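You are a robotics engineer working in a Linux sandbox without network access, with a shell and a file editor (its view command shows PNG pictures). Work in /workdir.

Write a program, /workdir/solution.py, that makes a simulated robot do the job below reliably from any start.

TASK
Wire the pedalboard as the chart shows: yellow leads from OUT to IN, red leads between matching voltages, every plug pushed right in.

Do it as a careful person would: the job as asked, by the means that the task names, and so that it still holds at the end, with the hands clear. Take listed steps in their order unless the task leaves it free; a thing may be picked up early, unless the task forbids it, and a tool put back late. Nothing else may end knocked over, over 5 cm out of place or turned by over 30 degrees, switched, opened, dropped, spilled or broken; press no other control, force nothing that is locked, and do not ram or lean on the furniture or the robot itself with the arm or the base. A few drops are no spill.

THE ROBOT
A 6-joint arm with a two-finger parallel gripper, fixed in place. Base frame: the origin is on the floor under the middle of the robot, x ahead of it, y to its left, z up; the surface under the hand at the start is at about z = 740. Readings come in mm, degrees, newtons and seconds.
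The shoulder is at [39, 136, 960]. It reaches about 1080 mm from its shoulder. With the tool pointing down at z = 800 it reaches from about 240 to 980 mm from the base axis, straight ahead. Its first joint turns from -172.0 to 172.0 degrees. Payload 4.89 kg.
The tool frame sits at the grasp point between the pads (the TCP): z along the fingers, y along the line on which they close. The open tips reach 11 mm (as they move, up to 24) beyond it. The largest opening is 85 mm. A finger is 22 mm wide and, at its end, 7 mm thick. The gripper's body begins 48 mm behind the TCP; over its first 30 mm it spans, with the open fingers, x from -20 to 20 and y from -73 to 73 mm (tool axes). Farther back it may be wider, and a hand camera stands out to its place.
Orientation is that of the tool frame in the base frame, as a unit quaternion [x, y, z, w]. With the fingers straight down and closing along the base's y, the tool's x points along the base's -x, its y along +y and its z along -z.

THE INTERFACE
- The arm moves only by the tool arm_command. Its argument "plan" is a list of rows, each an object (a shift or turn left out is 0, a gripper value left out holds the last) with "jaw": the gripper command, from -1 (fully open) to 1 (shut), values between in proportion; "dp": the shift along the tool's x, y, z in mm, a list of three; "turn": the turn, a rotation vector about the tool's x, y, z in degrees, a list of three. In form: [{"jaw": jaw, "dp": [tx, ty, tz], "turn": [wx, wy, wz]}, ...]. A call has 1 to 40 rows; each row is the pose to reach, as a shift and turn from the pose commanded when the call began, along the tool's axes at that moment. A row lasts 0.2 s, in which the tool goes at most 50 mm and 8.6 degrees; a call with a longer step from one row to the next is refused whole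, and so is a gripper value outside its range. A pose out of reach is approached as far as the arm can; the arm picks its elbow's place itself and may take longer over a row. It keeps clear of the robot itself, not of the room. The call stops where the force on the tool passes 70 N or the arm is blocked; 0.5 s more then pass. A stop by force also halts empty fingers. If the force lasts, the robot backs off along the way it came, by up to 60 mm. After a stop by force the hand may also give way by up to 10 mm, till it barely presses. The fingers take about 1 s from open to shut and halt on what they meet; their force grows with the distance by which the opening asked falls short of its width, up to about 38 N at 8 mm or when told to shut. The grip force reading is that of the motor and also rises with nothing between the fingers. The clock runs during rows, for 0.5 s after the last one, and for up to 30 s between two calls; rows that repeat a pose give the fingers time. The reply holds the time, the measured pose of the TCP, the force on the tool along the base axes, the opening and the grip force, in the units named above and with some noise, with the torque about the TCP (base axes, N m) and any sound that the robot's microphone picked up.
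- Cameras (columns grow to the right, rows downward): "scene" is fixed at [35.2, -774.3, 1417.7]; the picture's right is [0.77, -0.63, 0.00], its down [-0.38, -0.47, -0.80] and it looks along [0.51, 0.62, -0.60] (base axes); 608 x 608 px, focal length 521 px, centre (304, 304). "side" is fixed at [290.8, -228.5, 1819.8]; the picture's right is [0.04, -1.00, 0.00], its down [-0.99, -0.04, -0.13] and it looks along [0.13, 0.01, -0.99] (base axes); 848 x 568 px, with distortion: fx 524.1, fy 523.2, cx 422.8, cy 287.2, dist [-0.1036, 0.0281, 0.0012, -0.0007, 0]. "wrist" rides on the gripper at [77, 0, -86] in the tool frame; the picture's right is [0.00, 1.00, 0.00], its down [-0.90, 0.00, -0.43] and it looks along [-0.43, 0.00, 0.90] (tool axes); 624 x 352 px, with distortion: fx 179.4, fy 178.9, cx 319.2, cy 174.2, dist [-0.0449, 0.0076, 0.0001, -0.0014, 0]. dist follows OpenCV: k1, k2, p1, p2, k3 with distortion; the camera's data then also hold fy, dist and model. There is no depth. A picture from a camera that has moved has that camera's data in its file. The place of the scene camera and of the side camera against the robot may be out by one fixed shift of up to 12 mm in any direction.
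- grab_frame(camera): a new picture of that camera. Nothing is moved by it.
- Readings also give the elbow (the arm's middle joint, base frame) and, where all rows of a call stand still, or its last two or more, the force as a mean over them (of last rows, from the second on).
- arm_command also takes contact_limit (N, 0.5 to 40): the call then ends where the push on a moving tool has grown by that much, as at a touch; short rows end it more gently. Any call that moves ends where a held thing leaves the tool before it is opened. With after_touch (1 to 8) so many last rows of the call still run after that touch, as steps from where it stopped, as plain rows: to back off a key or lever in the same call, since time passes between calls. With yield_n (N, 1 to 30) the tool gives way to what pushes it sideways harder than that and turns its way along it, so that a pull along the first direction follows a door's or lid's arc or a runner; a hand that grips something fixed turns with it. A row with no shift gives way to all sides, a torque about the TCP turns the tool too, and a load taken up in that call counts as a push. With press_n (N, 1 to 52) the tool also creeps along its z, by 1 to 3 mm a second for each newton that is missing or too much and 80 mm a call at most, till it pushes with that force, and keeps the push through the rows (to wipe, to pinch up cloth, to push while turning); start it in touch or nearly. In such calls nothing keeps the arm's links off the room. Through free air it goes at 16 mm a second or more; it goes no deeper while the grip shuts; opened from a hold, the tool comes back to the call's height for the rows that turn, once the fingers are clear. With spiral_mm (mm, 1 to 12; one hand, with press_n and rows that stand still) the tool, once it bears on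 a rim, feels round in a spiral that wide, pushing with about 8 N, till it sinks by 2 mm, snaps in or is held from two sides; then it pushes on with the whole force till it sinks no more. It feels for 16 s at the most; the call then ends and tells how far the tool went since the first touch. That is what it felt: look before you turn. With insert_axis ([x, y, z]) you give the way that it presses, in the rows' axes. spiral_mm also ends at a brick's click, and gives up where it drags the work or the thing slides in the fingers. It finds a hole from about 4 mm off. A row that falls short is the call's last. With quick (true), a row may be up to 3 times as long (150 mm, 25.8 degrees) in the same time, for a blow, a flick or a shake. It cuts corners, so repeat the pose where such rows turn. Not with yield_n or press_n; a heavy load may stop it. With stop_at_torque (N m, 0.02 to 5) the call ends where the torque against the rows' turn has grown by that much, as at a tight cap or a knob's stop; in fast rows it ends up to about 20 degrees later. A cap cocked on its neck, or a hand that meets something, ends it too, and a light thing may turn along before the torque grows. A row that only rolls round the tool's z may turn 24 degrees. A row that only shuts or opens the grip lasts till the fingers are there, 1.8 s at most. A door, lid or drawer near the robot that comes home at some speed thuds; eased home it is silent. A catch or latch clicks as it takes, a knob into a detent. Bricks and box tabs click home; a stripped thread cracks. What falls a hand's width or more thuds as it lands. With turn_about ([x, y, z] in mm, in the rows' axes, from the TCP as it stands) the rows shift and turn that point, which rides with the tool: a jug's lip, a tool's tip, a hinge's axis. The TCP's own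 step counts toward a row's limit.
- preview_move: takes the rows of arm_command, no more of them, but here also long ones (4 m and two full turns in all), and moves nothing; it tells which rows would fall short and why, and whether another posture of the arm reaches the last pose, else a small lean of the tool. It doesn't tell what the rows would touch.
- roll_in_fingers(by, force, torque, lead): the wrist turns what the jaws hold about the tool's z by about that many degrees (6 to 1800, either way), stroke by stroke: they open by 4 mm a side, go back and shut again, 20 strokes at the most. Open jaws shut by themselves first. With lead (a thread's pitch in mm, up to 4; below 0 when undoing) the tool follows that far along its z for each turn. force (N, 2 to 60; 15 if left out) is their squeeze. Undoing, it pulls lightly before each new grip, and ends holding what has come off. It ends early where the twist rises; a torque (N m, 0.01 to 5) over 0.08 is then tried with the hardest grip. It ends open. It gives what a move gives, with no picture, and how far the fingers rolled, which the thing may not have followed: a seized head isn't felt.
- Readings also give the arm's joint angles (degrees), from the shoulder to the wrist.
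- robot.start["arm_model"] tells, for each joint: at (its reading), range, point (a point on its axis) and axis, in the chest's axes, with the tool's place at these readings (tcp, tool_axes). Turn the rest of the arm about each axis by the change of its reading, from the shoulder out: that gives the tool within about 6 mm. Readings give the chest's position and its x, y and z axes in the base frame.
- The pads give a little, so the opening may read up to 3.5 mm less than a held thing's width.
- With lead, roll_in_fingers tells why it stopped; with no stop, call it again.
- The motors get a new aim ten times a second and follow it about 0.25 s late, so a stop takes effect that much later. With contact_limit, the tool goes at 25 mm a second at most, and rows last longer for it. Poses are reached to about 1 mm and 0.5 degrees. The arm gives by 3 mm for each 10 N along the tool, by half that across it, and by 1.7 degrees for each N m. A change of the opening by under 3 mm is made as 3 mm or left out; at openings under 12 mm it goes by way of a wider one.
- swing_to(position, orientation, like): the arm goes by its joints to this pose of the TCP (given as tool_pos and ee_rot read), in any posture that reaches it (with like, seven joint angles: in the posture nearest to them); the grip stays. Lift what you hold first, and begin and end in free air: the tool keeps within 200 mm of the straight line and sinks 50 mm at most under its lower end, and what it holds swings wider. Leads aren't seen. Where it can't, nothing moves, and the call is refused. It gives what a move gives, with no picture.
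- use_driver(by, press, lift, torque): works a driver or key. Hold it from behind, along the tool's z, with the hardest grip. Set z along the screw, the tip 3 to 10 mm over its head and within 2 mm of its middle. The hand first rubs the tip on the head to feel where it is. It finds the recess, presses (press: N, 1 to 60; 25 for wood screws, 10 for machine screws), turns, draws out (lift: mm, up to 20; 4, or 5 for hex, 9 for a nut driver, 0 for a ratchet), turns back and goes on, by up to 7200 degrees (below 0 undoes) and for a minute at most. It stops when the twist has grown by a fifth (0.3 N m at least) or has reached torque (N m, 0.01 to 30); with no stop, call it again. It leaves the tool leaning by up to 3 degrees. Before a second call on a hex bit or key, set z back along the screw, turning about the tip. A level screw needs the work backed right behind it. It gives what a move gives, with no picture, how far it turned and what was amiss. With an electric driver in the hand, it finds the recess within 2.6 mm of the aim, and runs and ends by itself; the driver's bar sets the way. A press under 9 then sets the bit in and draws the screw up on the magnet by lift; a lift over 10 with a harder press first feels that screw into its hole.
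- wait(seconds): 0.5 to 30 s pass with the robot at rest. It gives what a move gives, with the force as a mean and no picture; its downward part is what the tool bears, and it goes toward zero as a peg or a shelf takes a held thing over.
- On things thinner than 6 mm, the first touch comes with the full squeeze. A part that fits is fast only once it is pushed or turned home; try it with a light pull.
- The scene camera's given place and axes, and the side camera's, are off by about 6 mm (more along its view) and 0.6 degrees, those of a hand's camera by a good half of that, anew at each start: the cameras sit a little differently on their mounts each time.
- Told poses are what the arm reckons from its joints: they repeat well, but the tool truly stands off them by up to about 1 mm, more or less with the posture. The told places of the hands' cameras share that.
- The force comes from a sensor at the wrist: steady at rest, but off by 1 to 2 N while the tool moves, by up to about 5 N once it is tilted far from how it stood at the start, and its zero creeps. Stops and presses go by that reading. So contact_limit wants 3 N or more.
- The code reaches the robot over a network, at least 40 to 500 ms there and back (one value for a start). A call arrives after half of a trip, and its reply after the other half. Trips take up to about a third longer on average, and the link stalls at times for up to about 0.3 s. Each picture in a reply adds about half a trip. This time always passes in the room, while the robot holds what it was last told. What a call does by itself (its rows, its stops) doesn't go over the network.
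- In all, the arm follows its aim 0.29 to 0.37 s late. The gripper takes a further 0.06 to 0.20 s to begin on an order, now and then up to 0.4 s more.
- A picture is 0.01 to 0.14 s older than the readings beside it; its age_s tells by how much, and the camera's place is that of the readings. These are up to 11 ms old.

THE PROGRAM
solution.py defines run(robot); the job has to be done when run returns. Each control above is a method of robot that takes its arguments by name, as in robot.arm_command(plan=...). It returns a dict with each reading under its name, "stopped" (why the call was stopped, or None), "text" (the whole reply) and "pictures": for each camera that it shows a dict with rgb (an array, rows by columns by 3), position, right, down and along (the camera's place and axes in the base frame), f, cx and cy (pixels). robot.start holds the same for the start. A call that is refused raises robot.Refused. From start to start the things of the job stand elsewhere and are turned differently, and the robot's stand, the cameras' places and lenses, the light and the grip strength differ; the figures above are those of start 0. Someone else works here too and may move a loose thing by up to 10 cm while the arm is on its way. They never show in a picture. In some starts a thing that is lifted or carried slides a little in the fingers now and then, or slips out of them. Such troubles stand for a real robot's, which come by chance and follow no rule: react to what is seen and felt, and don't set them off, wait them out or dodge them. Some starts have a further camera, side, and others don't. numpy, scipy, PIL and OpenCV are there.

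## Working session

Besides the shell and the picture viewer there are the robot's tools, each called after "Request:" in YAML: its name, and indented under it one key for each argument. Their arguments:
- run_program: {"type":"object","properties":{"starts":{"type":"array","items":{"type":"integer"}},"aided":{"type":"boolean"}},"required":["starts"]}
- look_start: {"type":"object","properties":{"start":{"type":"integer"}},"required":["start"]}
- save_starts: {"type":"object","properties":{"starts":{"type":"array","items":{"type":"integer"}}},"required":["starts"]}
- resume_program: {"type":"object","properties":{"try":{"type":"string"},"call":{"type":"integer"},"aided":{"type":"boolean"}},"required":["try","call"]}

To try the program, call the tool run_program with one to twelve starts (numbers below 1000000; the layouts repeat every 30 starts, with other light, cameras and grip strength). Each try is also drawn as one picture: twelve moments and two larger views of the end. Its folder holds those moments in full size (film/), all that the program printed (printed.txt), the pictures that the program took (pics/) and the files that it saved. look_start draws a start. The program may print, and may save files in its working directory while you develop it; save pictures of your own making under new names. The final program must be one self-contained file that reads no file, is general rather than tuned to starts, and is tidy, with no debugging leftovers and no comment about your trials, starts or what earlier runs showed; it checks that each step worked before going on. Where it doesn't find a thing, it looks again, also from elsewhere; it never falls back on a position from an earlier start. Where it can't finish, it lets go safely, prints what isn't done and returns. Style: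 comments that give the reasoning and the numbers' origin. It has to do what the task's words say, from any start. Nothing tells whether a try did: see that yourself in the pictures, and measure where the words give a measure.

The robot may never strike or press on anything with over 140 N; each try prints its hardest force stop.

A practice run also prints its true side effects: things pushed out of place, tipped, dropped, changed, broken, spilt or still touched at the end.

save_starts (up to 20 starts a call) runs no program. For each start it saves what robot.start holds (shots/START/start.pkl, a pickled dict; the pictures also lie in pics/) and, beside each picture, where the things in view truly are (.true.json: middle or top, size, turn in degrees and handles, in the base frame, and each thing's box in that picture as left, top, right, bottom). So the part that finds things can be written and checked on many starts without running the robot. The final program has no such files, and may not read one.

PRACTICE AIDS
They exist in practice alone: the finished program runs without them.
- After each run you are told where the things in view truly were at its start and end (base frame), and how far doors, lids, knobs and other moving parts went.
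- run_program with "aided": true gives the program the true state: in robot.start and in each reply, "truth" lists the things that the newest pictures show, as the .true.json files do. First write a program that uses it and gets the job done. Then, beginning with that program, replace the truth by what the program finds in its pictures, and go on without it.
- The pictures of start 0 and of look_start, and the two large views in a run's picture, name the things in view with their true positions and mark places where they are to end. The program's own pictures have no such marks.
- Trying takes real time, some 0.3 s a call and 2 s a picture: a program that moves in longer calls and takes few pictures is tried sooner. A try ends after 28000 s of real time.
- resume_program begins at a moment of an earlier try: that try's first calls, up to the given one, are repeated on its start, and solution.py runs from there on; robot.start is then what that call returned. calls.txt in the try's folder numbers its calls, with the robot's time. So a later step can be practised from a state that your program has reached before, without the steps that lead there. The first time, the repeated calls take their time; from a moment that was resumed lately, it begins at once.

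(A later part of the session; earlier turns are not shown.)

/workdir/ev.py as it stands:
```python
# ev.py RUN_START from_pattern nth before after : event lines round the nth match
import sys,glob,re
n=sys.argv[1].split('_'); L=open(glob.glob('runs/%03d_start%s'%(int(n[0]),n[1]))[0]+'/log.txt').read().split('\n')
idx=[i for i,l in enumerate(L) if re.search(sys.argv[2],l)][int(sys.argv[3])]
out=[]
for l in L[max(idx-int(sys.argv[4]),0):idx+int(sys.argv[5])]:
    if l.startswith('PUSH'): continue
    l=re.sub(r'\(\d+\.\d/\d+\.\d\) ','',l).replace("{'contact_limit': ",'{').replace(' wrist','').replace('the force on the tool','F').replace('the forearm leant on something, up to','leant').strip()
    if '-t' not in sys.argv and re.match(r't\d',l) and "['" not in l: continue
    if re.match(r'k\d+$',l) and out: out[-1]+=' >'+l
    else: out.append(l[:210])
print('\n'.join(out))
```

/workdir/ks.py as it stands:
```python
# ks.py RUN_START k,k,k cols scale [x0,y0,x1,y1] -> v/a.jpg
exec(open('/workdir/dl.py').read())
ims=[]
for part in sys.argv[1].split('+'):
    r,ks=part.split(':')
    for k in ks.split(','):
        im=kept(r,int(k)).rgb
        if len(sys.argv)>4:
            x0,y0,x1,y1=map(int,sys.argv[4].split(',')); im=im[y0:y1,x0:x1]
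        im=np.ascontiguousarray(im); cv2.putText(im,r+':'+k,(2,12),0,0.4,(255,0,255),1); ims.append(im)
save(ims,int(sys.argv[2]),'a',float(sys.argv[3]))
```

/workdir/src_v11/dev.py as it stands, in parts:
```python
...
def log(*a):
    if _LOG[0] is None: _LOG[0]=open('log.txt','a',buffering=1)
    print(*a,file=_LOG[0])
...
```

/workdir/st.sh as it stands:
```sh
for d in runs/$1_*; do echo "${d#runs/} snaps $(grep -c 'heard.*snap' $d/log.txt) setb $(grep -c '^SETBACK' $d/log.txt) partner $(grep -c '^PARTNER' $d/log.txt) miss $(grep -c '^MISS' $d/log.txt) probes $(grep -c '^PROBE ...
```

Request:
run_program:
  starts: [1261,1262,1263,1265,1272,1274,1276,1281,1283,1285,1288,1289]

```text
start 1261: the program ran to its end; ended at 930 s after 473 calls; force stops 0; side effects: none; picture: runs/042_start1261/film.png
truly, at the start (base frame, mm): yellow patch lead middle [424.0, -424.0, 744.0]; yellow patch plug middle [420.0, -341.0, 747.0], turned 8.0 degrees; yellow patch plug middle [461.0, -350.0, 747.0], turned 151.0 degrees; yellow patch lead middle [632.0, -456.0, 744.0]; yellow patch plug middle [599.0, -380.0, 747.0], turned 29.0 degrees; yellow patch plug middle [640.0, -373.0, 747.0], turned 172.0 degrees; yellow patch lead middle [695.0, -456.0, 744.0]; yellow patch plug middle [704.0, -374.0, 747.0], turned -1.0 degrees; yellow patch plug middle [743.0, -388.0, 747.0], turned 142.0 degrees; red power lead middle [442.0, 366.0, 742.0]; red power plug middle [443.0, 269.0, 746.0], turned 25.0 degrees; red power plug middle [484.0, 279.0, 746.0], turned 180.0 degrees; red power lead middle [559.0, 331.0, 742.0]; red power plug middle [526.0, 240.0, 746.0], turned 4.0 degrees; red power plug middle [567.0, 235.0, 746.0], turned 159.0 degrees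; red power lead middle [620.0, 335.0, 742.0]
truly, at the end (base frame, mm): yellow patch lead middle [649.0, -150.0, 891.0]; yellow patch plug middle [649.0, -173.0, 811.0], turned 23.0 degrees; yellow patch plug middle [640.0, -129.0, 811.0], turned 16.0 degrees; yellow patch lead middle [604.0, 54.0, 887.0]; yellow patch plug middle [608.0, 34.0, 811.0], turned 7.0 degrees; yellow patch plug middle [600.0, 78.0, 811.0], turned 3.0 degrees; yellow patch lead middle [629.0, -47.0, 892.0]; yellow patch plug middle [629.0, -70.0, 812.0], turned 7.0 degrees; yellow patch plug middle [620.0, -25.0, 811.0], turned 4.0 degrees; red power lead middle [666.0, -119.0, 856.0]; red power plug middle [654.0, -203.0, 819.0], turned -169.0 degrees; red power plug middle [717.0, -121.0, 819.0], turned -88.0 degrees; red power lead middle [663.0, 32.0, 878.0]; red power plug middle [706.0, -62.0, 819.0], turned -119.0 degrees; red power plug middle [594.0, 107.0, 819.0], turned -158.0 degrees; red power lead middle [669.0, 50.0, 840.0]
All seven leads are plugged in.

start 1262: the program ran to its end; ended at 1195 s after 513 calls; force stops 0; side effects: none; picture: runs/042_start1262/film.png
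truly, at the start (base frame, mm): yellow patch lead middle [574.0, -564.0, 744.0]; yellow patch plug middle [578.0, -481.0, 747.0], turned 2.0 degrees; yellow patch plug middle [618.0, -494.0, 747.0], turned 145.0 degrees; yellow patch lead middle [693.0, -537.0, 744.0]; yellow patch plug middle [663.0, -459.0, 747.0], turned 27.0 degrees; yellow patch plug middle [705.0, -454.0, 747.0], turned 170.0 degrees; yellow patch lead middle [811.0, -560.0, 744.0]; yellow patch plug middle [761.0, -494.0, 747.0], turned 42.0 degrees; yellow patch plug middle [800.0, -478.0, 747.0], turned -175.0 degrees; red power lead middle [562.0, 164.0, 742.0]; red power plug middle [529.0, 73.0, 746.0], turned 5.0 degrees; red power plug middle [571.0, 68.0, 746.0], turned 159.0 degrees; red power lead middle [676.0, 233.0, 744.0]; red power plug middle [622.0, 154.0, 746.0], turned 152.0 degrees; red power plug middle [656.0, 138.0, 746.0], turned 158.0 degrees; red power lead middle [721.0, 205.0, 742.0]
truly, at the end (base frame, mm): yellow patch lead middle [722.0, -56.0, 859.0]; yellow patch plug middle [742.0, -73.0, 811.0], turned -5.0 degrees; yellow patch plug middle [740.0, -28.0, 811.0], turned -9.0 degrees; yellow patch lead middle [745.0, -149.0, 885.0]; yellow patch plug middle [746.0, -179.0, 811.0], turned 10.0 degrees; yellow patch plug middle [744.0, -133.0, 811.0], turned 9.0 degrees; yellow patch lead middle [748.0, -258.0, 886.0]; yellow patch plug middle [750.0, -284.0, 811.0], turned 11.0 degrees; yellow patch plug middle [748.0, -239.0, 811.0], turned 7.0 degrees; red power lead middle [782.0, -234.0, 879.0]; red power plug middle [752.0, -314.0, 819.0], turned -178.0 degrees; red power plug middle [825.0, -243.0, 819.0], turned -91.0 degrees; red power lead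 middle [795.0, -63.0, 839.0]; red power plug middle [743.0, -103.0, 820.0], turned 138.0 degrees; red power plug middle [821.0, -123.0, 819.0], turned -91.0 degrees; red power lead middle [773.0, -107.0, 841.0]
All seven leads are plugged in.

start 1263: the program ran to its end; ended at 1102 s after 526 calls; force stops 0; side effects: none; picture: runs/042_start1263/film.png
truly, at the start (base frame, mm): yellow patch lead middle [592.0, -375.0, 744.0]; yellow patch plug middle [563.0, -297.0, 747.0], turned 25.0 degrees; yellow patch plug middle [605.0, -293.0, 747.0], turned 169.0 degrees; yellow patch lead middle [702.0, -498.0, 744.0]; yellow patch plug middle [685.0, -417.0, 747.0], turned 17.0 degrees; yellow patch plug middle [727.0, -419.0, 747.0], turned 160.0 degrees; yellow patch lead middle [819.0, -516.0, 744.0]; yellow patch plug middle [788.0, -439.0, 747.0], turned 27.0 degrees; yellow patch plug middle [830.0, -433.0, 747.0], turned 170.0 degrees; red power lead middle [566.0, 233.0, 742.0]; red power plug middle [515.0, 151.0, 746.0], turned -7.0 degrees; red power plug middle [555.0, 137.0, 746.0], turned 147.0 degrees; red power lead middle [662.0, 301.0, 742.0]; red power plug middle [619.0, 215.0, 746.0], turned -5.0 degrees; red power plug middle [660.0, 205.0, 746.0], turned 156.0 degrees; red power lead middle [717.0, 284.0, 742.0]
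truly, at the end (base frame, mm): yellow patch lead middle [764.0, -2.0, 891.0]; yellow patch plug middle [760.0, -23.0, 811.0], turned -5.0 degrees; yellow patch plug middle [760.0, 22.0, 811.0], turned -8.0 degrees; yellow patch lead middle [764.0, -106.0, 892.0]; yellow patch plug middle [760.0, -129.0, 811.0], turned 9.0 degrees; yellow patch plug middle [760.0, -83.0, 812.0], turned 7.0 degrees; yellow patch lead middle [758.0, -210.0, 886.0]; yellow patch plug middle [760.0, -234.0, 811.0], turned 9.0 degrees; yellow patch plug middle [760.0, -189.0, 812.0], turned 5.0 degrees; red power lead middle [793.0, -186.0, 879.0]; red power plug middle [760.0, -264.0, 819.0], turned 172.0 degrees; red power plug middle [837.0, -196.0, 819.0], turned -97.0 degrees; red power lead middle [816.0, -29.0, 876.0]; red power plug middle [837.0, -136.0, 819.0], turned -129.0 degrees; red power plug middle [760.0, 52.0, 819.0], turned -173.0 degrees; red power lead middle [793.0, -12.0, 860.0]
All seven leads are plugged in.

start 1265: the program ran to its end; ended at 1818 s after 913 calls; force stops 2, the hardest at 70 N; side effects: wk pedalboard was pushed out of place; picture: runs/042_start1265/film.png
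truly, at the start (base frame, mm): yellow patch lead middle [620.0, -406.0, 744.0]; yellow patch plug middle [576.0, -335.0, 747.0], turned 37.0 degrees; yellow patch plug middle [616.0, -323.0, 747.0], turned -180.0 degrees; yellow patch lead middle [674.0, -384.0, 744.0]; yellow patch plug middle [665.0, -302.0, 747.0], turned 11.0 degrees; yellow patch plug middle [707.0, -308.0, 747.0], turned 154.0 degrees; yellow patch lead middle [803.0, -422.0, 744.0]; yellow patch plug middle [766.0, -347.0, 747.0], turned 31.0 degrees; yellow patch plug middle [808.0, -339.0, 747.0], turned 174.0 degrees; red power lead middle [584.0, 359.0, 742.0]; red power plug middle [551.0, 268.0, 746.0], turned 5.0 degrees; red power plug middle [593.0, 263.0, 746.0], turned 159.0 degrees; red power lead middle [650.0, 381.0, 742.0]; red power plug middle [635.0, 286.0, 746.0], turned 15.0 degrees; red power plug middle [677.0, 288.0, 746.0], turned 170.0 degrees; red power lead middle [878.0, 286.0, 744.0]
truly, at the end (base frame, mm): yellow patch lead middle [723.0, 220.0, 835.0]; yellow patch plug middle [765.0, 189.0, 814.0], turned -50.0 degrees; yellow patch plug middle [723.0, 267.0, 811.0], turned 27.0 degrees; yellow patch lead middle [648.0, 153.0, 808.0]; yellow patch plug middle [723.0, 127.0, 813.0], turned 39.0 degrees; yellow patch plug middle [704.0, 104.0, 815.0], turned -169.0 degrees; yellow patch lead middle [809.0, 45.0, 864.0]; yellow patch plug middle [848.0, 44.0, 811.0], turned 39.0 degrees; yellow patch plug middle [826.0, 83.0, 811.0], turned 36.0 degrees; red power lead middle [827.0, -85.0, 766.0]; red power plug middle [730.0, -109.0, 746.0], turned 73.0 degrees; red power plug middle [956.0, -49.0, 746.0], turned 175.0 degrees; red power lead middle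 [874.0, 183.0, 804.0]; red power plug middle [760.0, 202.0, 821.0], turned 174.0 degrees; red power plug middle [915.0, 160.0, 746.0], turned 19.0 degrees; red power lead middle [914.0, 218.0, 742.0]
ECHO DC a move ended early (stopped in row 3: the force on the tool passed its limit at 70 N (the readings are from after the stop); the commanded pose is now the measured one)
ECHO DC something is in the way
ECHO DC something is in the way
ECHO DC something is in the way
ECHO DC something is in the way
ECHO DC something is in the way
9V the pin did not find 9V
9V the hand has run into a cord
9V the plug is not where it was
9V a move ended early (stopped in row 2: the arm was blocked (forearm on something outside); the commanded pose is now the measured one)
9V a move ended early (stopped in row 20: the force on the tool passed its limit at 70 N (the readings are from after the stop); the commanded pose is now the measured one)
9V there was no room to take the plug
ECHO DC the lead has come out again
ECHO DC the plug is not where it was
ECHO DC the plug is not where it was
ECHO DC the plug is not where it was
ECHO DC something is in the way
ECHO DC the plug is not where it was
9V the plug is not where it was
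9V the plug is not where it was
9V the plug is not where it was
9V the plug is not home in 9V
9V the lead has come out again
9V the plug is not where it was
Not done: the lead between ECHO DC and 12V.
Not done: the lead between 9V and FUZZ DC.

start 1272: the program ran to its end; ended at 1164 s after 507 calls; force stops 0; side effects: none; picture: runs/042_start1272/film.png
truly, at the start (base frame, mm): yellow patch lead middle [537.0, -463.0, 744.0]; yellow patch plug middle [507.0, -386.0, 747.0], turned 26.0 degrees; yellow patch plug middle [549.0, -381.0, 747.0], turned 169.0 degrees; yellow patch lead middle [661.0, -593.0, 744.0]; yellow patch plug middle [618.0, -522.0, 747.0], turned 36.0 degrees; yellow patch plug middle [659.0, -510.0, 747.0], turned 179.0 degrees; yellow patch lead middle [763.0, -575.0, 744.0]; yellow patch plug middle [772.0, -492.0, 747.0], turned -1.0 degrees; yellow patch plug middle [811.0, -508.0, 747.0], turned 142.0 degrees; red power lead middle [508.0, 100.0, 742.0]; red power plug middle [500.0, 4.0, 746.0], turned 20.0 degrees; red power plug middle [541.0, 10.0, 746.0], turned 168.0 degrees; red power lead middle [605.0, 161.0, 745.0]; red power plug middle [555.0, 82.0, 746.0], turned 163.0 degrees; red power plug middle [596.0, 63.0, 746.0], turned 165.0 degrees; red power lead middle [632.0, 156.0, 743.0]
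truly, at the end (base frame, mm): yellow patch lead middle [710.0, -101.0, 891.0]; yellow patch plug middle [704.0, -123.0, 811.0], turned -5.0 degrees; yellow patch plug middle [705.0, -78.0, 811.0], turned -9.0 degrees; yellow patch lead middle [704.0, -309.0, 890.0]; yellow patch plug middle [702.0, -334.0, 811.0], turned 9.0 degrees; yellow patch plug middle [702.0, -289.0, 811.0], turned 5.0 degrees; yellow patch lead middle [708.0, -207.0, 891.0]; yellow patch plug middle [703.0, -229.0, 811.0], turned -3.0 degrees; yellow patch plug middle [704.0, -183.0, 811.0], turned -5.0 degrees; red power lead middle [731.0, -283.0, 854.0]; red power plug middle [701.0, -364.0, 819.0], turned 178.0 degrees; red power plug middle [779.0, -297.0, 819.0], turned -101.0 degrees; red power lead middle [764.0, -134.0, 867.0]; red power plug middle [780.0, -237.0, 819.0], turned -134.0 degrees; red power plug middle [705.0, -48.0, 820.0], turned -177.0 degrees; red power lead middle [741.0, -113.0, 875.0]
All seven leads are plugged in.

start 1274: the program ran to its end; ended at 1132 s after 559 calls; force stops 0; side effects: none; picture: runs/042_start1274/film.png
truly, at the start (base frame, mm): yellow patch lead middle [624.0, -540.0, 744.0]; yellow patch plug middle [601.0, -460.0, 747.0], turned 22.0 degrees; yellow patch plug middle [643.0, -459.0, 747.0], turned 165.0 degrees; yellow patch lead middle [713.0, -524.0, 744.0]; yellow patch plug middle [704.0, -442.0, 747.0], turned 12.0 degrees; yellow patch plug middle [745.0, -448.0, 747.0], turned 155.0 degrees; yellow patch lead middle [802.0, -522.0, 744.0]; yellow patch plug middle [825.0, -442.0, 747.0], turned -11.0 degrees; yellow patch plug middle [861.0, -464.0, 747.0], turned 132.0 degrees; red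 power lead middle [637.0, 216.0, 742.0]; red power plug middle [589.0, 133.0, 746.0], turned -3.0 degrees; red power plug middle [628.0, 120.0, 746.0], turned 152.0 degrees; red power lead middle [713.0, 269.0, 744.0]; red power plug middle [679.0, 181.0, 747.0], turned -178.0 degrees; red power plug middle [696.0, 180.0, 746.0], turned 175.0 degrees; red power lead middle [745.0, 249.0, 745.0]
truly, at the end (base frame, mm): yellow patch lead middle [772.0, -47.0, 871.0]; yellow patch plug middle [776.0, -69.0, 811.0], turned 9.0 degrees; yellow patch plug middle [781.0, -25.0, 811.0], turned -1.0 degrees; yellow patch lead middle [758.0, -146.0, 875.0]; yellow patch plug middle [763.0, -174.0, 811.0], turned 9.0 degrees; yellow patch plug middle [768.0, -129.0, 811.0], turned -1.0 degrees; yellow patch lead middle [752.0, -255.0, 884.0]; yellow patch plug middle [750.0, -279.0, 811.0], turned 4.0 degrees; yellow patch plug middle [755.0, -234.0, 811.0], turned -2.0 degrees; red power lead middle [830.0, -87.0, 874.0]; red power plug middle [838.0, -191.0, 819.0], turned -137.0 degrees; red power plug middle [785.0, 5.0, 819.0], turned 170.0 degrees; red power lead middle [787.0, -248.0, 881.0]; red power plug middle [746.0, -309.0, 819.0], turned 10.0 degrees; red power plug middle [831.0, -251.0, 819.0], turned 79.0 degrees; red power lead middle [793.0, -110.0, 861.0]
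9V there was no room to take the plug
All seven leads are plugged in.

start 1276: the program ran to its end; ended at 1073 s after 514 calls; force stops 0; side effects: none; picture: runs/042_start1276/film.png
truly, at the start (base frame, mm): yellow patch lead middle [604.0, -448.0, 744.0]; yellow patch plug middle [553.0, -383.0, 747.0], turned 43.0 degrees; yellow patch plug middle [592.0, -366.0, 747.0], turned -174.0 degrees; yellow patch lead middle [711.0, -460.0, 744.0]; yellow patch plug middle [679.0, -383.0, 747.0], turned 29.0 degrees; yellow patch plug middle [720.0, -377.0, 747.0], turned 172.0 degrees; yellow patch lead middle [833.0, -449.0, 744.0]; yellow patch plug middle [776.0, -389.0, 747.0], turned 49.0 degrees; yellow patch plug middle [813.0, -368.0, 747.0], turned -168.0 degrees; red power lead middle [649.0, 385.0, 742.0]; red power plug middle [646.0, 288.0, 746.0], turned 17.0 degrees; red power plug middle [688.0, 297.0, 746.0], turned 175.0 degrees; red power lead middle [657.0, 301.0, 743.0]; red power plug middle [635.0, 210.0, 746.0], turned 1.0 degrees; red power plug middle [676.0, 205.0, 746.0], turned 168.0 degrees; red power lead middle [803.0, 220.0, 742.0]
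truly, at the end (base frame, mm): yellow patch lead middle [680.0, 43.0, 891.0]; yellow patch plug middle [672.0, 22.0, 811.0], turned -8.0 degrees; yellow patch plug middle [675.0, 67.0, 811.0], turned -10.0 degrees; yellow patch lead middle [670.0, -60.0, 891.0]; yellow patch plug middle [665.0, -83.0, 811.0], turned 7.0 degrees; yellow patch plug middle [668.0, -37.0, 811.0], turned 2.0 degrees; yellow patch lead middle [658.0, -164.0, 886.0]; yellow patch plug middle [657.0, -188.0, 811.0], turned 11.0 degrees; yellow patch plug middle [660.0, -143.0, 811.0], turned 3.0 degrees; red power lead middle [689.0, -139.0, 852.0]; red power plug middle [654.0, -218.0, 820.0], turned 173.0 degrees; red power plug middle [737.0, -156.0, 819.0], turned -104.0 degrees; red power lead middle [722.0, 4.0, 875.0]; red power plug middle [741.0, -96.0, 819.0], turned -137.0 degrees; red power plug middle [677.0, 97.0, 819.0], turned -177.0 degrees; red power lead middle [736.0, 19.0, 835.0]
All seven leads are plugged in.

start 1281: the program ran to its end; ended at 1331 s after 573 calls; force stops 1, the hardest at 80 N; side effects: none; picture: runs/042_start1281/film.png
truly, at the start (base frame, mm): yellow patch lead middle [538.0, -431.0, 744.0]; yellow patch plug middle [482.0, -369.0, 747.0], turned 47.0 degrees; yellow patch plug middle [520.0, -350.0, 747.0], turned -170.0 degrees; yellow patch lead middle [632.0, -438.0, 744.0]; yellow patch plug middle [581.0, -373.0, 747.0], turned 43.0 degrees; yellow patch plug middle [620.0, -356.0, 747.0], turned -174.0 degrees; yellow patch lead middle [721.0, -440.0, 744.0]; yellow patch plug middle [703.0, -359.0, 747.0], turned 18.0 degrees; yellow patch plug middle [745.0, -360.0, 747.0], turned 161.0 degrees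; red power lead middle [444.0, 370.0, 742.0]; red power plug middle [442.0, 274.0, 746.0], turned 23.0 degrees; red power plug middle [483.0, 282.0, 746.0], turned 178.0 degrees; red power lead middle [540.0, 352.0, 742.0]; red power plug middle [520.0, 258.0, 746.0], turned 13.0 degrees; red power plug middle [562.0, 258.0, 746.0], turned 167.0 degrees; red power lead middle [615.0, 364.0, 742.0]
truly, at the end (base frame, mm): yellow patch lead middle [601.0, 55.0, 891.0]; yellow patch plug middle [594.0, 32.0, 812.0], turned 1.0 degrees; yellow patch plug middle [600.0, 76.0, 811.0], turned -1.0 degrees; yellow patch lead middle [584.0, -52.0, 892.0]; yellow patch plug middle [577.0, -73.0, 811.0], turned -16.0 degrees; yellow patch plug middle [584.0, -27.0, 812.0], turned -18.0 degrees; yellow patch lead middle [569.0, -153.0, 892.0]; yellow patch plug middle [561.0, -177.0, 812.0], turned -1.0 degrees; yellow patch plug middle [568.0, -132.0, 811.0], turned -1.0 degrees; red power lead middle [599.0, -200.0, 817.0]; red power plug middle [556.0, -206.0, 819.0], turned 168.0 degrees; red power plug middle [643.0, -151.0, 819.0], turned 99.0 degrees; red power lead middle [596.0, 8.0, 850.0]; red power plug middle [652.0, -92.0, 820.0], turned -114.0 degrees; red power plug middle [605.0, 106.0, 819.0], turned -22.0 degrees; red power lead middle [649.0, 28.0, 834.0]
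18V the plug is not where it was
9V a move ended early (stopped in row 3: the force on the tool passed its limit at 80 N (the readings are from after the stop); the commanded pose is now the measured one)
All seven leads are plugged in.

start 1283: the program ran to its end; ended at 953 s after 491 calls; force stops 0; side effects: none; picture: runs/042_start1283/film.png
truly, at the start (base frame, mm): yellow patch lead middle [450.0, -347.0, 744.0]; yellow patch plug middle [420.0, -269.0, 747.0], turned 27.0 degrees; yellow patch plug middle [462.0, -264.0, 747.0], turned 170.0 degrees; yellow patch lead middle [627.0, -393.0, 744.0]; yellow patch plug middle [586.0, -321.0, 747.0], turned 35.0 degrees; yellow patch plug middle [627.0, -310.0, 747.0], turned 178.0 degrees; yellow patch lead middle [688.0, -386.0, 744.0]; yellow patch plug middle [686.0, -303.0, 747.0], turned 7.0 degrees; yellow patch plug middle [727.0, -313.0, 747.0], turned 150.0 degrees; red power lead middle [437.0, 339.0, 742.0]; red power plug middle [448.0, 243.0, 746.0], turned 31.0 degrees; red power plug middle [487.0, 256.0, 746.0], turned -175.0 degrees; red power lead middle [557.0, 381.0, 742.0]; red power plug middle [532.0, 287.0, 746.0], turned 12.0 degrees; red power plug middle [574.0, 286.0, 746.0], turned 160.0 degrees; red power lead middle [614.0, 380.0, 744.0]
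truly, at the end (base frame, mm): yellow patch lead middle [625.0, 85.0, 873.0]; yellow patch plug middle [638.0, 70.0, 811.0], turned -11.0 degrees; yellow patch plug middle [640.0, 115.0, 812.0], turned -14.0 degrees; yellow patch lead middle [634.0, -15.0, 890.0]; yellow patch plug middle [630.0, -36.0, 811.0], turned -9.0 degrees; yellow patch plug middle [634.0, 10.0, 811.0], turned -14.0 degrees; yellow patch lead middle [624.0, -115.0, 884.0]; yellow patch plug middle [623.0, -141.0, 811.0], turned -11.0 degrees; yellow patch plug middle [626.0, -96.0, 811.0], turned -12.0 degrees; red power lead middle [657.0, -97.0, 881.0]; red power plug middle [621.0, -171.0, 819.0], turned 172.0 degrees; red power plug middle [703.0, -108.0, 820.0], turned -99.0 degrees; red power lead middle [690.0, 53.0, 874.0]; red power plug middle [707.0, -48.0, 819.0], turned -140.0 degrees; red power plug middle [643.0, 144.0, 820.0], turned -166.0 degrees; red power lead middle [687.0, 70.0, 835.0]
All seven leads are plugged in.

start 1285: the program ran to its end; ended at 1166 s after 496 calls; force stops 0; side effects: none; picture: runs/042_start1285/film.png
truly, at the start (base frame, mm): yellow patch lead middle [576.0, -375.0, 744.0]; yellow patch plug middle [520.0, -314.0, 747.0], turned 48.0 degrees; yellow patch plug middle [557.0, -295.0, 747.0], turned -169.0 degrees; yellow patch lead middle [641.0, -381.0, 744.0]; yellow patch plug middle [638.0, -298.0, 747.0], turned 8.0 degrees; yellow patch plug middle [679.0, -307.0, 747.0], turned 151.0 degrees; yellow patch lead middle [802.0, -382.0, 744.0]; yellow patch plug middle [756.0, -313.0, 747.0], turned 39.0 degrees; yellow patch plug middle [796.0, -300.0, 747.0], turned -178.0 degrees; red power lead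 middle [500.0, 353.0, 742.0]; red power plug middle [461.0, 265.0, 746.0], turned 1.0 degrees; red power plug middle [502.0, 256.0, 746.0], turned 155.0 degrees; red power lead middle [593.0, 379.0, 742.0]; red power plug middle [584.0, 283.0, 746.0], turned 19.0 degrees; red power plug middle [625.0, 288.0, 746.0], turned 173.0 degrees; red power lead middle [679.0, 407.0, 742.0]
truly, at the end (base frame, mm): yellow patch lead middle [660.0, 99.0, 861.0]; yellow patch plug middle [681.0, 82.0, 811.0], turned 9.0 degrees; yellow patch plug middle [681.0, 127.0, 812.0], turned 3.0 degrees; yellow patch lead middle [683.0, 1.0, 891.0]; yellow patch plug middle [679.0, -24.0, 811.0], turned 8.0 degrees; yellow patch plug middle [679.0, 22.0, 811.0], turned 6.0 degrees; yellow patch lead middle [680.0, -107.0, 889.0]; yellow patch plug middle [677.0, -129.0, 811.0], turned 7.0 degrees; yellow patch plug middle [677.0, -84.0, 811.0], turned 6.0 degrees; red power lead middle [732.0, 69.0, 878.0]; red power plug middle [755.0, -32.0, 819.0], turned -137.0 degrees; red power plug middle [682.0, 157.0, 819.0], turned -164.0 degrees; red power lead middle [745.0, 86.0, 865.0]; red power plug middle [680.0, 52.0, 820.0], turned 143.0 degrees; red power plug middle [757.0, 28.0, 819.0], turned -97.0 degrees; red power lead middle [710.0, 47.0, 859.0]
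All seven leads are plugged in.

start 1288: the program ran to its end; ended at 1130 s after 515 calls; force stops 0; side effects: none; picture: runs/042_start1288/film.png
truly, at the start (base frame, mm): yellow patch lead middle [513.0, -348.0, 744.0]; yellow patch plug middle [496.0, -266.0, 747.0], turned 17.0 degrees; yellow patch plug middle [538.0, -268.0, 747.0], turned 161.0 degrees; yellow patch lead middle [639.0, -445.0, 744.0]; yellow patch plug middle [608.0, -368.0, 747.0], turned 27.0 degrees; yellow patch plug middle [650.0, -363.0, 747.0], turned 170.0 degrees; yellow patch lead middle [705.0, -393.0, 744.0]; yellow patch plug middle [727.0, -313.0, 747.0], turned -10.0 degrees; yellow patch plug middle [763.0, -334.0, 747.0], turned 133.0 degrees; red power lead middle [529.0, 246.0, 743.0]; red power plug middle [484.0, 166.0, 746.0], turned -19.0 degrees; red power plug middle [522.0, 148.0, 746.0], turned 151.0 degrees; red power lead middle [559.0, 356.0, 742.0]; red power plug middle [571.0, 261.0, 746.0], turned 31.0 degrees; red power plug middle [611.0, 275.0, 746.0], turned -177.0 degrees; red power lead middle [692.0, 340.0, 742.0]
truly, at the end (base frame, mm): yellow patch lead middle [686.0, -142.0, 886.0]; yellow patch plug middle [687.0, -166.0, 811.0], turned 7.0 degrees; yellow patch plug middle [688.0, -121.0, 811.0], turned 4.0 degrees; yellow patch lead middle [696.0, 70.0, 891.0]; yellow patch plug middle [692.0, 45.0, 811.0], turned 7.0 degrees; yellow patch plug middle [694.0, 90.0, 811.0], turned 5.0 degrees; yellow patch lead middle [694.0, -39.0, 892.0]; yellow patch plug middle [690.0, -61.0, 812.0], turned -8.0 degrees; yellow patch plug middle [691.0, -15.0, 811.0], turned -11.0 degrees; red power lead middle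 [727.0, 31.0, 871.0]; red power plug middle [695.0, 120.0, 819.0], turned -173.0 degrees; red power plug middle [766.0, -70.0, 819.0], turned -29.0 degrees; red power lead middle [757.0, 44.0, 879.0]; red power plug middle [692.0, 15.0, 819.0], turned 138.0 degrees; red power plug middle [768.0, -10.0, 819.0], turned -111.0 degrees; red power lead middle [721.0, 10.0, 864.0]
All seven leads are plugged in.

start 1289: the program ran to its end; ended at 988 s after 479 calls; force stops 0; side effects: none; picture: runs/042_start1289/film.png
truly, at the start (base frame, mm): yellow patch lead middle [638.0, -394.0, 744.0]; yellow patch plug middle [600.0, -321.0, 747.0], turned 32.0 degrees; yellow patch plug middle [641.0, -311.0, 747.0], turned 176.0 degrees; yellow patch lead middle [719.0, -380.0, 744.0]; yellow patch plug middle [697.0, -300.0, 747.0], turned 21.0 degrees; yellow patch plug middle [739.0, -300.0, 747.0], turned 164.0 degrees; yellow patch lead middle [809.0, -363.0, 744.0]; yellow patch plug middle [780.0, -285.0, 747.0], turned 26.0 degrees; yellow patch plug middle [822.0, -281.0, 747.0], turned 169.0 degrees; red power lead middle [494.0, 215.0, 742.0]; red power plug middle [529.0, 125.0, 746.0], turned -146.0 degrees; red power plug middle [563.0, 148.0, 746.0], turned -146.0 degrees; red power lead middle [680.0, 413.0, 742.0]; red power plug middle [632.0, 330.0, 746.0], turned -6.0 degrees; red power plug middle [672.0, 317.0, 746.0], turned 149.0 degrees; red power lead middle [729.0, 370.0, 742.0]
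truly, at the end (base frame, mm): yellow patch lead middle [709.0, 104.0, 873.0]; yellow patch plug middle [720.0, 91.0, 811.0], turned 7.0 degrees; yellow patch plug middle [720.0, 135.0, 811.0], turned 5.0 degrees; yellow patch lead middle [722.0, 9.0, 891.0]; yellow patch plug middle [720.0, -16.0, 811.0], turned 10.0 degrees; yellow patch plug middle [720.0, 30.0, 811.0], turned 6.0 degrees; yellow patch lead middle [723.0, -98.0, 891.0]; yellow patch plug middle [720.0, -121.0, 811.0], turned 2.0 degrees; yellow patch plug middle [720.0, -76.0, 811.0], turned 7.0 degrees; red power lead middle [750.0, -69.0, 849.0]; red power plug middle [721.0, -151.0, 820.0], turned -179.0 degrees; red power plug middle [797.0, -83.0, 819.0], turned -107.0 degrees; red power lead middle [778.0, 79.0, 868.0]; red power plug middle [797.0, -22.0, 820.0], turned -131.0 degrees; red power plug middle [720.0, 165.0, 820.0], turned -175.0 degrees; red power lead middle [776.0, 96.0, 835.0]
All seven leads are plugged in.
```

```bash
cd /workdir; bash st.sh 042 | cut -c1-200; python3 ev.py 42_1265 '^SETBACK' 0 30 32 -t | cut -c1-170
```

```text
042_start1261 snaps 14 setb 0 partner 14 miss 0 probes 11 press 7 put 0 leant 
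042_start1262 snaps 14 setb 0 partner 19 miss 1 probes 13 press 5 put 1 leant 
042_start1263 snaps 14 setb 0 partner 16 miss 0 probes 11 press 9 put 1 leant 
042_start1265 snaps 11 setb 24 partner 17 miss 0 probes 16 press 9 put 2 leant 94
042_start1272 snaps 14 setb 0 partner 16 miss 0 probes 11 press 7 put 2 leant 
042_start1274 snaps 14 setb 1 partner 14 miss 0 probes 13 press 9 put 1 leant 
042_start1276 snaps 14 setb 0 partner 20 miss 0 probes 11 press 7 put 1 leant 
042_start1281 snaps 14 setb 2 partner 18 miss 0 probes 13 press 11 put 0 leant 
042_start1283 snaps 14 setb 0 partner 24 miss 2 probes 12 press 7 put 0 leant 
042_start1285 snaps 14 setb 0 partner 23 miss 1 probes 11 press 5 put 1 leant 9
042_start1288 snaps 14 setb 0 partner 17 miss 0 probes 11 press 6 put 1 leant 
042_start1289 snaps 14 setb 0 partner 14 miss 0 probes 11 press 7 put 0 leant 
k083
HOLD -0.375
t717 3r  p [702.8, 141.2, 841.4] F [0.4, 0.0, 3.1] w 11.9 e1.6/0.11
t718 2r  p [702.7, 141.0, 839.4] F [-0.5, 1.5, 7.8] w 11.9 e3.0/0.30
PROBE 0 0 2.0 [ 0.4 -0.6 -3.1] [-1.1  0.4  7. ]
t720 3r  p [703.0, 141.0, 837.7] F [-1.7, 2.0, 14.6] w 11.9 e6.1/0.58
t721 3r  p [703.2, 141.3, 837.1] F [-0.8, 0.8, 18.4] w 11.9 e8.0/0.45
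t722 2r  p [702.9, 141.4, 837.3] F [2.6, 1.2, 4.6] w 11.9 e2.3/0.26 >k084
HOLD 4.625
t724 2r  p [703.1, 142.5, 837.1] F [2.0, 2.2, 0.3] w 20.5 e2.4/0.11
t726 3r  p [689.1, 145.0, 863.3] F [0.8, 0.1, -0.4] w 20.9 e2.7/0.11 >k085
STANDING ECHO DC 0 -3.125 -0.6 1.05
t728 6r  p [683.0, 147.7, 862.3] F [1.4, 0.1, 1.1] w 20.9 e2.2/0.08
t730 2r  p [682.9, 148.0, 862.5] F [0.2, 1.0, 2.3] w 7.2 e2.0/0.35
PRESS 7.2 0.0
t732 3r  p [683.3, 148.0, 862.5] F [-1.6, 1.6, 12.4] w 7.2 e3.5/0.15
t733 3r  p [682.9, 148.6, 861.8] F [-4.8, 3.6, 20.3] w 2.2 e6.5/0.25
t734 3r  p [682.8, 148.7, 861.6] F [-3.6, 2.5, 28.2] w 2.2 e10.3/0.30
t736 3r  p [682.6, 148.9, 861.4] F [-4.0, 1.5, 36.9] w 2.2 e14.1/0.46
t737 3r  p [682.7, 149.0, 861.3] F [-5.4, 1.5, 44.5] w 2.2 e18.0/0.46
t738 3r  p [679.5, 150.3, 856.8] F [-15.6, 9.1, 41.9] w 1.4 e0.0/0.00 ['heard: snap', 'stopped in row 3: F passed its limit at 70 N (the readings are from after the stop)
SETBACK ('ECHO DC', '12V') a move ended early (stopped in row 3: F passed its limit at 70 N (the readings are from after the stop); the commanded pose is now the measured
t741 2r  p [680.2, 150.2, 858.4] F [1.4, 0.6, 0.5] w 25.6 e1.7/0.11
t744 3r {7.0} p [688.1, 147.5, 907.7] F [0.1, 0.4, -0.2] w 25.6 e2.7/0.11
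t746 3r  p [688.1, 147.6, 907.6] F [0.0, 0.2, 0.0] w 25.6 e2.8/0.11
RESYNC [ 0.6  0.7 -2.6]
t748 6r  p [632.5, 210.9, 963.5] F [-0.2, 0.1, 0.8] w 25.6 e1.6/0.24 >k087
t752 14r  p [591.6, -148.7, 960.3] F [-0.5, -0.4, 0.0] w 25.6 e1.7/0.20 >k088
BOARD AT [0.3 0.  0. ] 0.12 6 [ 5.  -2.7  0. ]
t756 13r  p [620.1, 27.2, 975.2] F [-0.7, -0.3, 0.9] w 25.6 e0.3/0.16
t759 3r {12.0} p [627.6, 74.7, 976.1] F [0.2, 0.0, 1.1] w 25.6 e1.0/0.35
t762 10r  p [640.8, 154.9, 873.6] F [-0.3, -1.0, 0.9] w 25.6 e0.4/0.40 >k089
STANDING ECHO DC 0 -1.875 0.8 1.02
GRASP 20.4 [172. -36.   0.] 36.0 True
t763 2r  p [662.1, 151.8, 847.0] F [-1.7, 0.3, 1.7] w 25.6 e0.4/0.40
t765 4r {8.0} p [668.7, 152.4, 838.9] F [-1.4, 1.5, 0.6] w 25.2 e0.0/0.00 ["stopped in row 4: F changed by as much as was asked; the commanded pose now lies on the row's 
SETBACK ('ECHO DC', '12V') something is in the way >k090
t766 3r  p [668.6, 152.4, 839.1] F [-1.9, 1.4, 0.2] w 25.2 e0.2/0.11
RESYNC [-0.1  0.   0.2]
t770 12r  p [753.2, 161.4, 962.3] F [-1.0, 0.0, -0.1] w 25.6 e0.4/0.23 >k091
t774 14r  p [701.8, -212.5, 962.4] F [-0.2, 0.3, 0.5] w 25.6 e1.0/0.30 >k092
BOARD AT [ 0.2 -0.1  0. ] -0.13 8 [3.8 5.5 0. ]
t779 17r  p [640.4, 153.8, 873.1] F [-0.4, -0.8, 0.2] w 25.6 e1.2/0.17 >k093
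STANDING ECHO DC 0 -1.625 0.8 1.01
GRASP 20.4 [172. -36.   0.] 36.0 True
```

```bash
cd /workdir && python3 ev.py 42_1265 '^SETBACK' 0 42 -29 -t | cut -c1-140; echo; python3 ev.py 42_1281 '^SETBACK' 1 22 12 -t | cut -c1-170; python3 ks.py 42_1265:83,84,85,86,89,90 3 2 190,80,450,270
```

```text
k081
FIT 2 (-258 -108 -60.7 az272 el-1 q1.04)
t698 19r  p [594.6, 279.1, 808.5] F [-0.8, -0.4, -1.0] w 24.1 e1.3/0.20 >k082
FIT 3 (-258 -107 -60.9 az272 el-0 q1.04)
GRASP 10.1 [263.  54.  -0.] 36.0 True
t699 2r  p [593.8, 276.8, 779.0] F [-0.2, 0.7, -0.7] w 24.1 e1.4/0.20
t701 5r {8.0} p [593.8, 276.7, 763.7] F [-0.8, -0.1, -0.8] w 24.1 e1.4/0.21
t703 2r  p [593.8, 276.7, 763.7] F [-1.0, 0.0, -0.7] w 11.9 e1.4/0.21
LAY (-390 -64 -59.5 az105 el0 q1.00)
t710 21r  p [647.8, 434.3, 1040.4] F [-0.1, 0.7, 0.4] w 11.9 e0.5/0.11
t716 23r  p [701.7, 142.7, 846.8] F [0.6, 1.0, 0.8] w 11.9 e1.1/0.11 >k083

t1042 2r  p [642.8, -155.6, 862.4] F [-0.4, 2.3, 0.4] w 20.5 e6.1/0.70
t1044 5r  p [643.9, -147.3, 863.4] F [-0.3, 2.2, 0.4] w 20.5 e2.1/0.10 >k108
STANDING 9V 0 -7.125 -0.1 0.85
t1047 6r  p [643.4, -153.4, 865.8] F [-0.1, 2.5, -0.0] w 20.5 e1.8/0.09
t1049 2r  p [643.4, -153.3, 865.7] F [-0.1, 2.4, -0.0] w 7.1 e1.8/0.09
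PRESS 7.1 0.0
t1051 3r  p [643.5, -153.3, 865.7] F [-2.0, 2.8, 8.4] w 7.1 e2.2/0.16
t1053 3r  p [644.3, -153.4, 865.8] F [-3.0, 2.8, 16.6] w 7.1 e6.4/0.26
t1054 3r  p [644.4, -153.8, 865.6] F [-1.5, 2.2, 24.6] w 7.1 e10.3/0.62
t1056 3r  p [644.3, -154.5, 864.9] F [-1.1, 0.6, 30.9] w 7.1 e13.6/0.96
t1058 3r  p [644.1, -154.3, 862.3] F [-2.4, 1.6, 35.6] w 7.8 e14.9/0.96
t1060 3r  p [644.1, -154.5, 862.0] F [-3.5, 1.4, 42.4] w 7.8 e18.6/1.07
t1061 3r  p [643.7, -153.4, 859.7] F [-6.3, 5.1, 48.0] w 7.8 e20.3/0.85
t1063 3r  p [643.1, -151.8, 858.0] F [-5.6, 7.1, 52.1] w 7.8 e0.0/0.00 ['heard: snap', 'stopped in row 3: F passed its limit at 80 N (the readings are from after the stop
SETBACK ('9V', 'FUZZ DC') a move ended early (stopped in row 3: F passed its limit at 80 N (the readings are from after the stop); the commanded pose is now the measured 
t1066 2r  p [643.8, -152.5, 857.0] F [-0.7, 2.5, 1.2] w 25.7 e1.4/0.16
t1069 3r {7.0} p [643.6, -144.0, 911.3] F [-0.2, 1.9, -0.1] w 25.7 e1.1/0.16
t1071 3r  p [643.6, -144.0, 911.2] F [-0.3, 2.0, -0.2] w 25.7 e1.2/0.16
RESYNC [ 0.7 -0.9 -0.2]
t1076 2r {12.0} p [643.2, -143.7, 994.1] F [-0.1, 2.1, -0.6] w 25.7 e0.5/0.00
t1080 15r  p [673.9, 118.9, 998.1] F [0.2, 1.2, -0.8] w 25.7 e1.0/0.14
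t1083 2r {12.0} p [674.0, 118.7, 961.0] F [-0.1, 1.3, -0.6] w 25.7 e1.2/0.21 >k110
t1086 1r {12.0} p [673.6, 118.5, 1001.2] F [0.1, 1.8, -1.1] w 25.7 e0.5/0.18
t1090 13r  p [615.4, -254.2, 962.8] F [0.1, 1.4, -0.7] w 25.7 e0.8/0.08
(760, 1560, 3)
```

View /workdir/v/a.jpg

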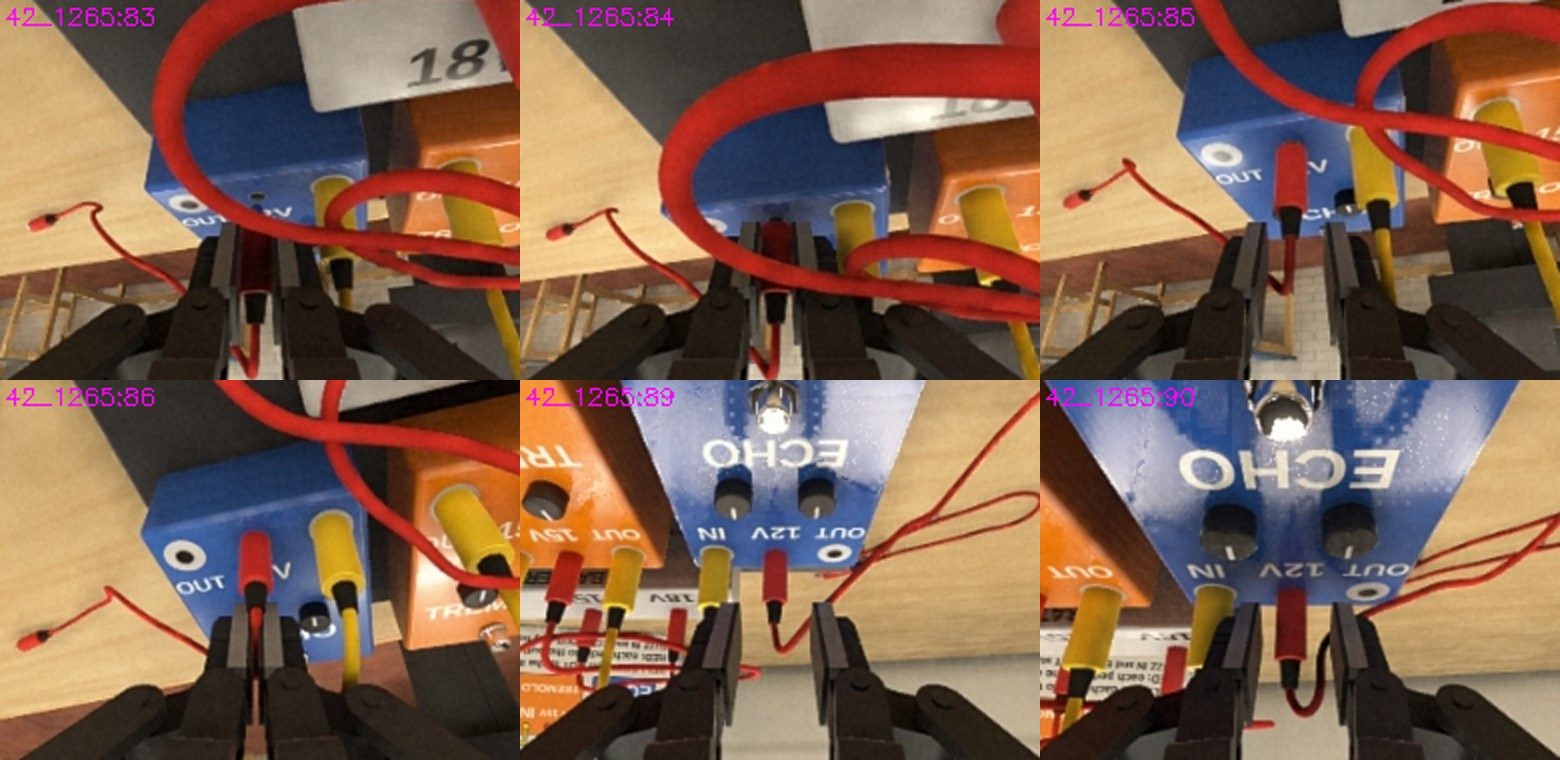

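```bash
cd /workdir && python3 ev.py 42_1265 '^SETBACK' 5 0 150 | grep -v "^RESYNC" | cut -c1-190 | head -60
```

```text
SETBACK ('ECHO DC', '12V') something is in the way >k106
BOARD AT [ 0.4 -0.2  0. ] -0.13 8 [3.6 5.5 0. ] >k109
SCAN red -210 125 ['(-214 130 -59.5 az298 el0 q0.89)', '(-207 119 -59.5 az308 el0 q0.83)'] >k110
SCAN red -340 -40 ['(-378 -106 -59.5 az125 el0 q1.04)'] >k111
SCAN red -340 130 [] >k112
FIT 2 (-377 -106 -60.6 az127 el1 q1.01) >k113
FIT 3 (-377 -106 -60.6 az126 el0 q1.03)
GRASP 8.3 [118.  42.   0.] 48.0 True
LAY (-58 266 -59.5 az38 el0 q1.00) >k114
HOLD 1.125
PROBE 0 0 0.2 [ 0.6  0.5 -1.3] [-3.1  2.6 13. ] >k115
HOLD -0.125
PROBE -2.5 0 0.0 [ 0.8  2.8 -0.9] [-1.5  1.2 11.8] >k116
HOLD 0.125
PROBE 2.5 0 0.0 [-0.4 -2.  -1.1] [-0.8  1.  11.6] >k117
HOLD 0.125
PROBE -5 0 0.0 [ 1.4  4.4 -1.3] [-1.3  0.7 11.8] >k118
HOLD -0.125
PROBE 0 2.2 0.1 [ 2.  -0.6 -1.5] [-2.4  1.8 10.5] >k119
HOLD 0.125
PROBE 0 -2.2 0.1 [-2.1  0.7 -1.5] [-0.4  1.  12.5] >k120
HOLD 0.125
PROBE 5 0 0.0 [-1.4 -5.3 -1.5] [-1.1  2.3 11.9] >k121
HOLD -0.375
SETBACK ('9V', 'FUZZ DC') the pin did not find 9V >k122
t927 40r  p [715.3, -135.7, 1126.0] F [0.6, 0.3, 0.9] w 0.0 e0.0/0.00 ['heard: thud', 'stopped in row 9: the held thing left the tool; the commanded pose is now the measured one']
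SCAN red -58 266 ['(-75 140 -59.5 az343 el0 q0.88)', '(2 106 -59.5 az28 el0 q0.83)', '(-220 214 -59.5 az258 el0 q0.56)', '(-170 137 -59.5 az188 el0 q0.54)', '(-128 179 -59.5 az248 el0 q0.50)
SCAN red -211 125 ['(-232 212 -59.5 az328 el0 q1.05)', '(-216 203 -59.5 az340 el0 q1.04)', '(-26 122 -59.5 az198 el0 q0.69)', '(-101 136 -59.5 az108 el0 q0.56)', '(-137 123 -59.5 az108 el0 q
FIT 2 (-232 211 -61.1 az329 el0 q0.93)
SETBACK ('9V', 'FUZZ DC') the hand has run into a cord >k128
SCAN red -58 266 ['(17 303 -59.5 az98 el0 q0.67)', '(-116 225 -59.5 az68 el0 q0.60)', '(-96 293 -59.5 az288 el0 q0.59)', '(-15 167 -59.5 az8 el0 q0.57)', '(54 180 -59.5 az90 el0 q0.56)', '(-
SCAN red -109 156 ['(-74 287 -59.5 az138 el0 q0.67)', '(-196 249 -59.5 az70 el0 q0.62)', '(-42 315 -59.5 az338 el0 q0.58)', '(-179 171 -59.5 az78 el0 q0.57)', '(-4 182 -59.5 az108 el0 q0.53)
SCAN red -340 -40 ['(-355 61 -59.5 az328 el0 q0.71)', '(-415 -72 -59.5 az266 el0 q0.59)', '(-197 -232 -59.5 az148 el0 q0.59)', '(-256 15 -59.5 az168 el0 q0.57)', '(-340 -228 -59.5 az18 el0 q
t991 5r  p [806.6, 369.3, 888.3] F [-5.4, 0.1, -5.7] w 22.3 e6.5/0.68 ['heard: pop'] >k134
SCAN red -340 130 ['(-329 73 -59.5 az108 el0 q0.56)', '(-271 118 -59.5 az128 el0 q0.54)', '(-267 219 -59.5 az208 el0 q0.52)', '(-408 60 -59.5 az318 el0 q0.50)'] >k135
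LOST (-74 287 -59.5 az138 el0 q0.67) (-72 287 -57.9 az169 el27 q0.03)
SETBACK ('9V', 'FUZZ DC') the plug is not where it was >k136
t999 11r  p [836.4, 123.2, 893.1] F [-0.5, 0.8, 0.0] w 24.5 e0.0/0.00 ['heard: pop, pop', 'stopped in row 7: the held thing left the tool; the commanded pose is now the measured one']
SCAN red -58 266 ['(-183 269 -59.5 az313 el0 q0.98)', '(-27 136 -59.5 az128 el0 q0.54)', '(-184 254 -59.5 az38 el0 q0.50)'] >k138
SCAN red -137 217 ['(-183 270 -59.5 az313 el0 q1.03)', '(-219 137 -59.5 az278 el0 q0.66)', '(-125 151 -59.5 az326 el0 q0.57)', '(-146 135 -59.5 az238 el0 q0.54)', '(-19 140 -59.5 az298 el0 q
t1011 9r  p [640.8, 384.6, 877.7] F [8.3, -13.0, -6.9] w 24.5 e7.4/1.21 ['heard: thud'] >k139
SCAN red -340 -40 ['(-379 105 -59.5 az187 el0 q0.87)', '(-216 -97 -59.5 az328 el0 q0.78)', '(-288 27 -59.5 az148 el0 q0.68)', '(-270 57 -59.5 az348 el0 q0.67)', '(-459 -37 -59.5 az140 el0 q0
FIT 2 (-183 270 -61.4 az310 el5 q0.88)
t1024 27r  p [945.0, 147.3, 808.8] F [-1.9, -1.1, -0.6] w 24.5 e0.6/0.33 ['leant 21 N'] >k141
FIT 3 (-182 270 -61.0 az312 el3 q0.94)
GRASP 8.9 [304.  54.  -0.] 36.0 True
```

```bash
cd /workdir && cat > t53.py <<'E'
import glob,re,numpy as np
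rows=[]
for d in sorted(sum([glob.glob('runs/%s_start*'%r) for r in ('031','033','035','038','042')],[])):
    L=open(d+'/log.txt').read().split('\n'); nm=None
    for i,l in enumerate(L):
        if l.startswith('INSPECT'): break
        m=re.match(r'STANDING (\d+V|\w+ \w+) \S+ (\S+) (\S+)',l)
        if m: nm=m[1]; st=(m[2],m[3])
        if l.startswith('PRESS'):
            w=[float(l.split()[1])]; F=[]; P=[]; snap=False
            for k in L[i+1:]:
                m=re.match(r'\s+t\d+ .* p \[(.*?)\] F \[(.*?)\] w (\S+)',k)
                if m:
                    if float(m[3])>15: break
                    w.append(float(m[3])); F.append([float(x) for x in m[2].split(',')]); snap|='snap' in k
                elif not k.startswith('PUSH'): break
            F=np.array(F) if F else np.zeros((1,3))
            rows.append((d[5:8]+'_'+d.split('start')[1],nm,st,w[0],min(w),F[:,2].max(),np.linalg.norm(F[:,:2],axis=1).max().round(),snap))
print(len(rows)); red=[r for r in rows if 'V' in r[1][-1] or 'DC' in r[1]]; yel=[r for r in rows if r not in red]
for g in (red,yel): print(len(g),np.percentile([r[5] for r in g],[50,75,90,95,100]),np.percentile([r[3] for r in g],[0,5,50,95,100]))
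for r in rows:
    if r[4]<6 or r[5]>40 or not r[7]: print(*r)
E
python3 t53.py
```

```text
393
221 [17.9 20.8 25.1 34.8 55.2] [0.  6.5 7.3 8.  8.2]
172 [18.55 19.9  21.39 22.69 24.2 ] [6.8 7.1 7.6 7.8 7.8]
031_62 ECHO DC ('-6.125', '0.2') 7.2 7.2 54.1 3.0 False
031_64 FUZZ DC ('-4.125', '-0.8') 1.5 1.5 0.0 0.0 False
031_64 FUZZ DC ('-4.375', '-0.9') 1.5 1.5 0.0 0.0 False
031_64 FUZZ DC ('-4.625', '-0.9') 1.5 1.5 0.0 0.0 False
033_1206 9V ('-7.625', '-0.5') 7.1 7.1 53.2 4.0 False
033_1206 9V ('-6.625', '-0.5') 7.1 7.1 41.6 4.0 True
033_1216 18V ('-11.375', '-7.0') 0.0 0.0 0.0 0.0 False
035_1225 FUZZ DC ('-2.875', '-1.4') 2.4 2.4 0.0 0.0 False
035_1225 FUZZ DC ('-3.125', '-1.6') 2.4 2.4 0.0 0.0 False
035_1225 FUZZ DC ('-3.125', '-1.6') 2.4 2.4 0.0 0.0 False
035_1225 FUZZ DC ('-1.625', '-0.7') 2.7 2.7 0.0 0.0 False
038_1230 TREMOLO DC ('-3.125', '-0.3') 6.5 6.5 52.2 6.0 False
038_1232 TREMOLO DC ('-4.375', '0.0') 7.6 7.6 49.1 6.0 True
038_1256 ECHO DC ('-5.625', '1.0') 7.1 7.1 50.2 7.0 True
042_1265 ECHO DC ('-3.125', '-0.6') 7.2 1.4 44.5 18.0 True
042_1281 9V ('-8.375', '-0.0') 6.8 6.8 55.2 4.0 False
042_1281 9V ('-7.125', '-0.1') 7.1 7.1 52.1 9.0 True
042_1281 9V ('0.125', '-1.1') 7.8 7.8 54.8 8.0 False
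```

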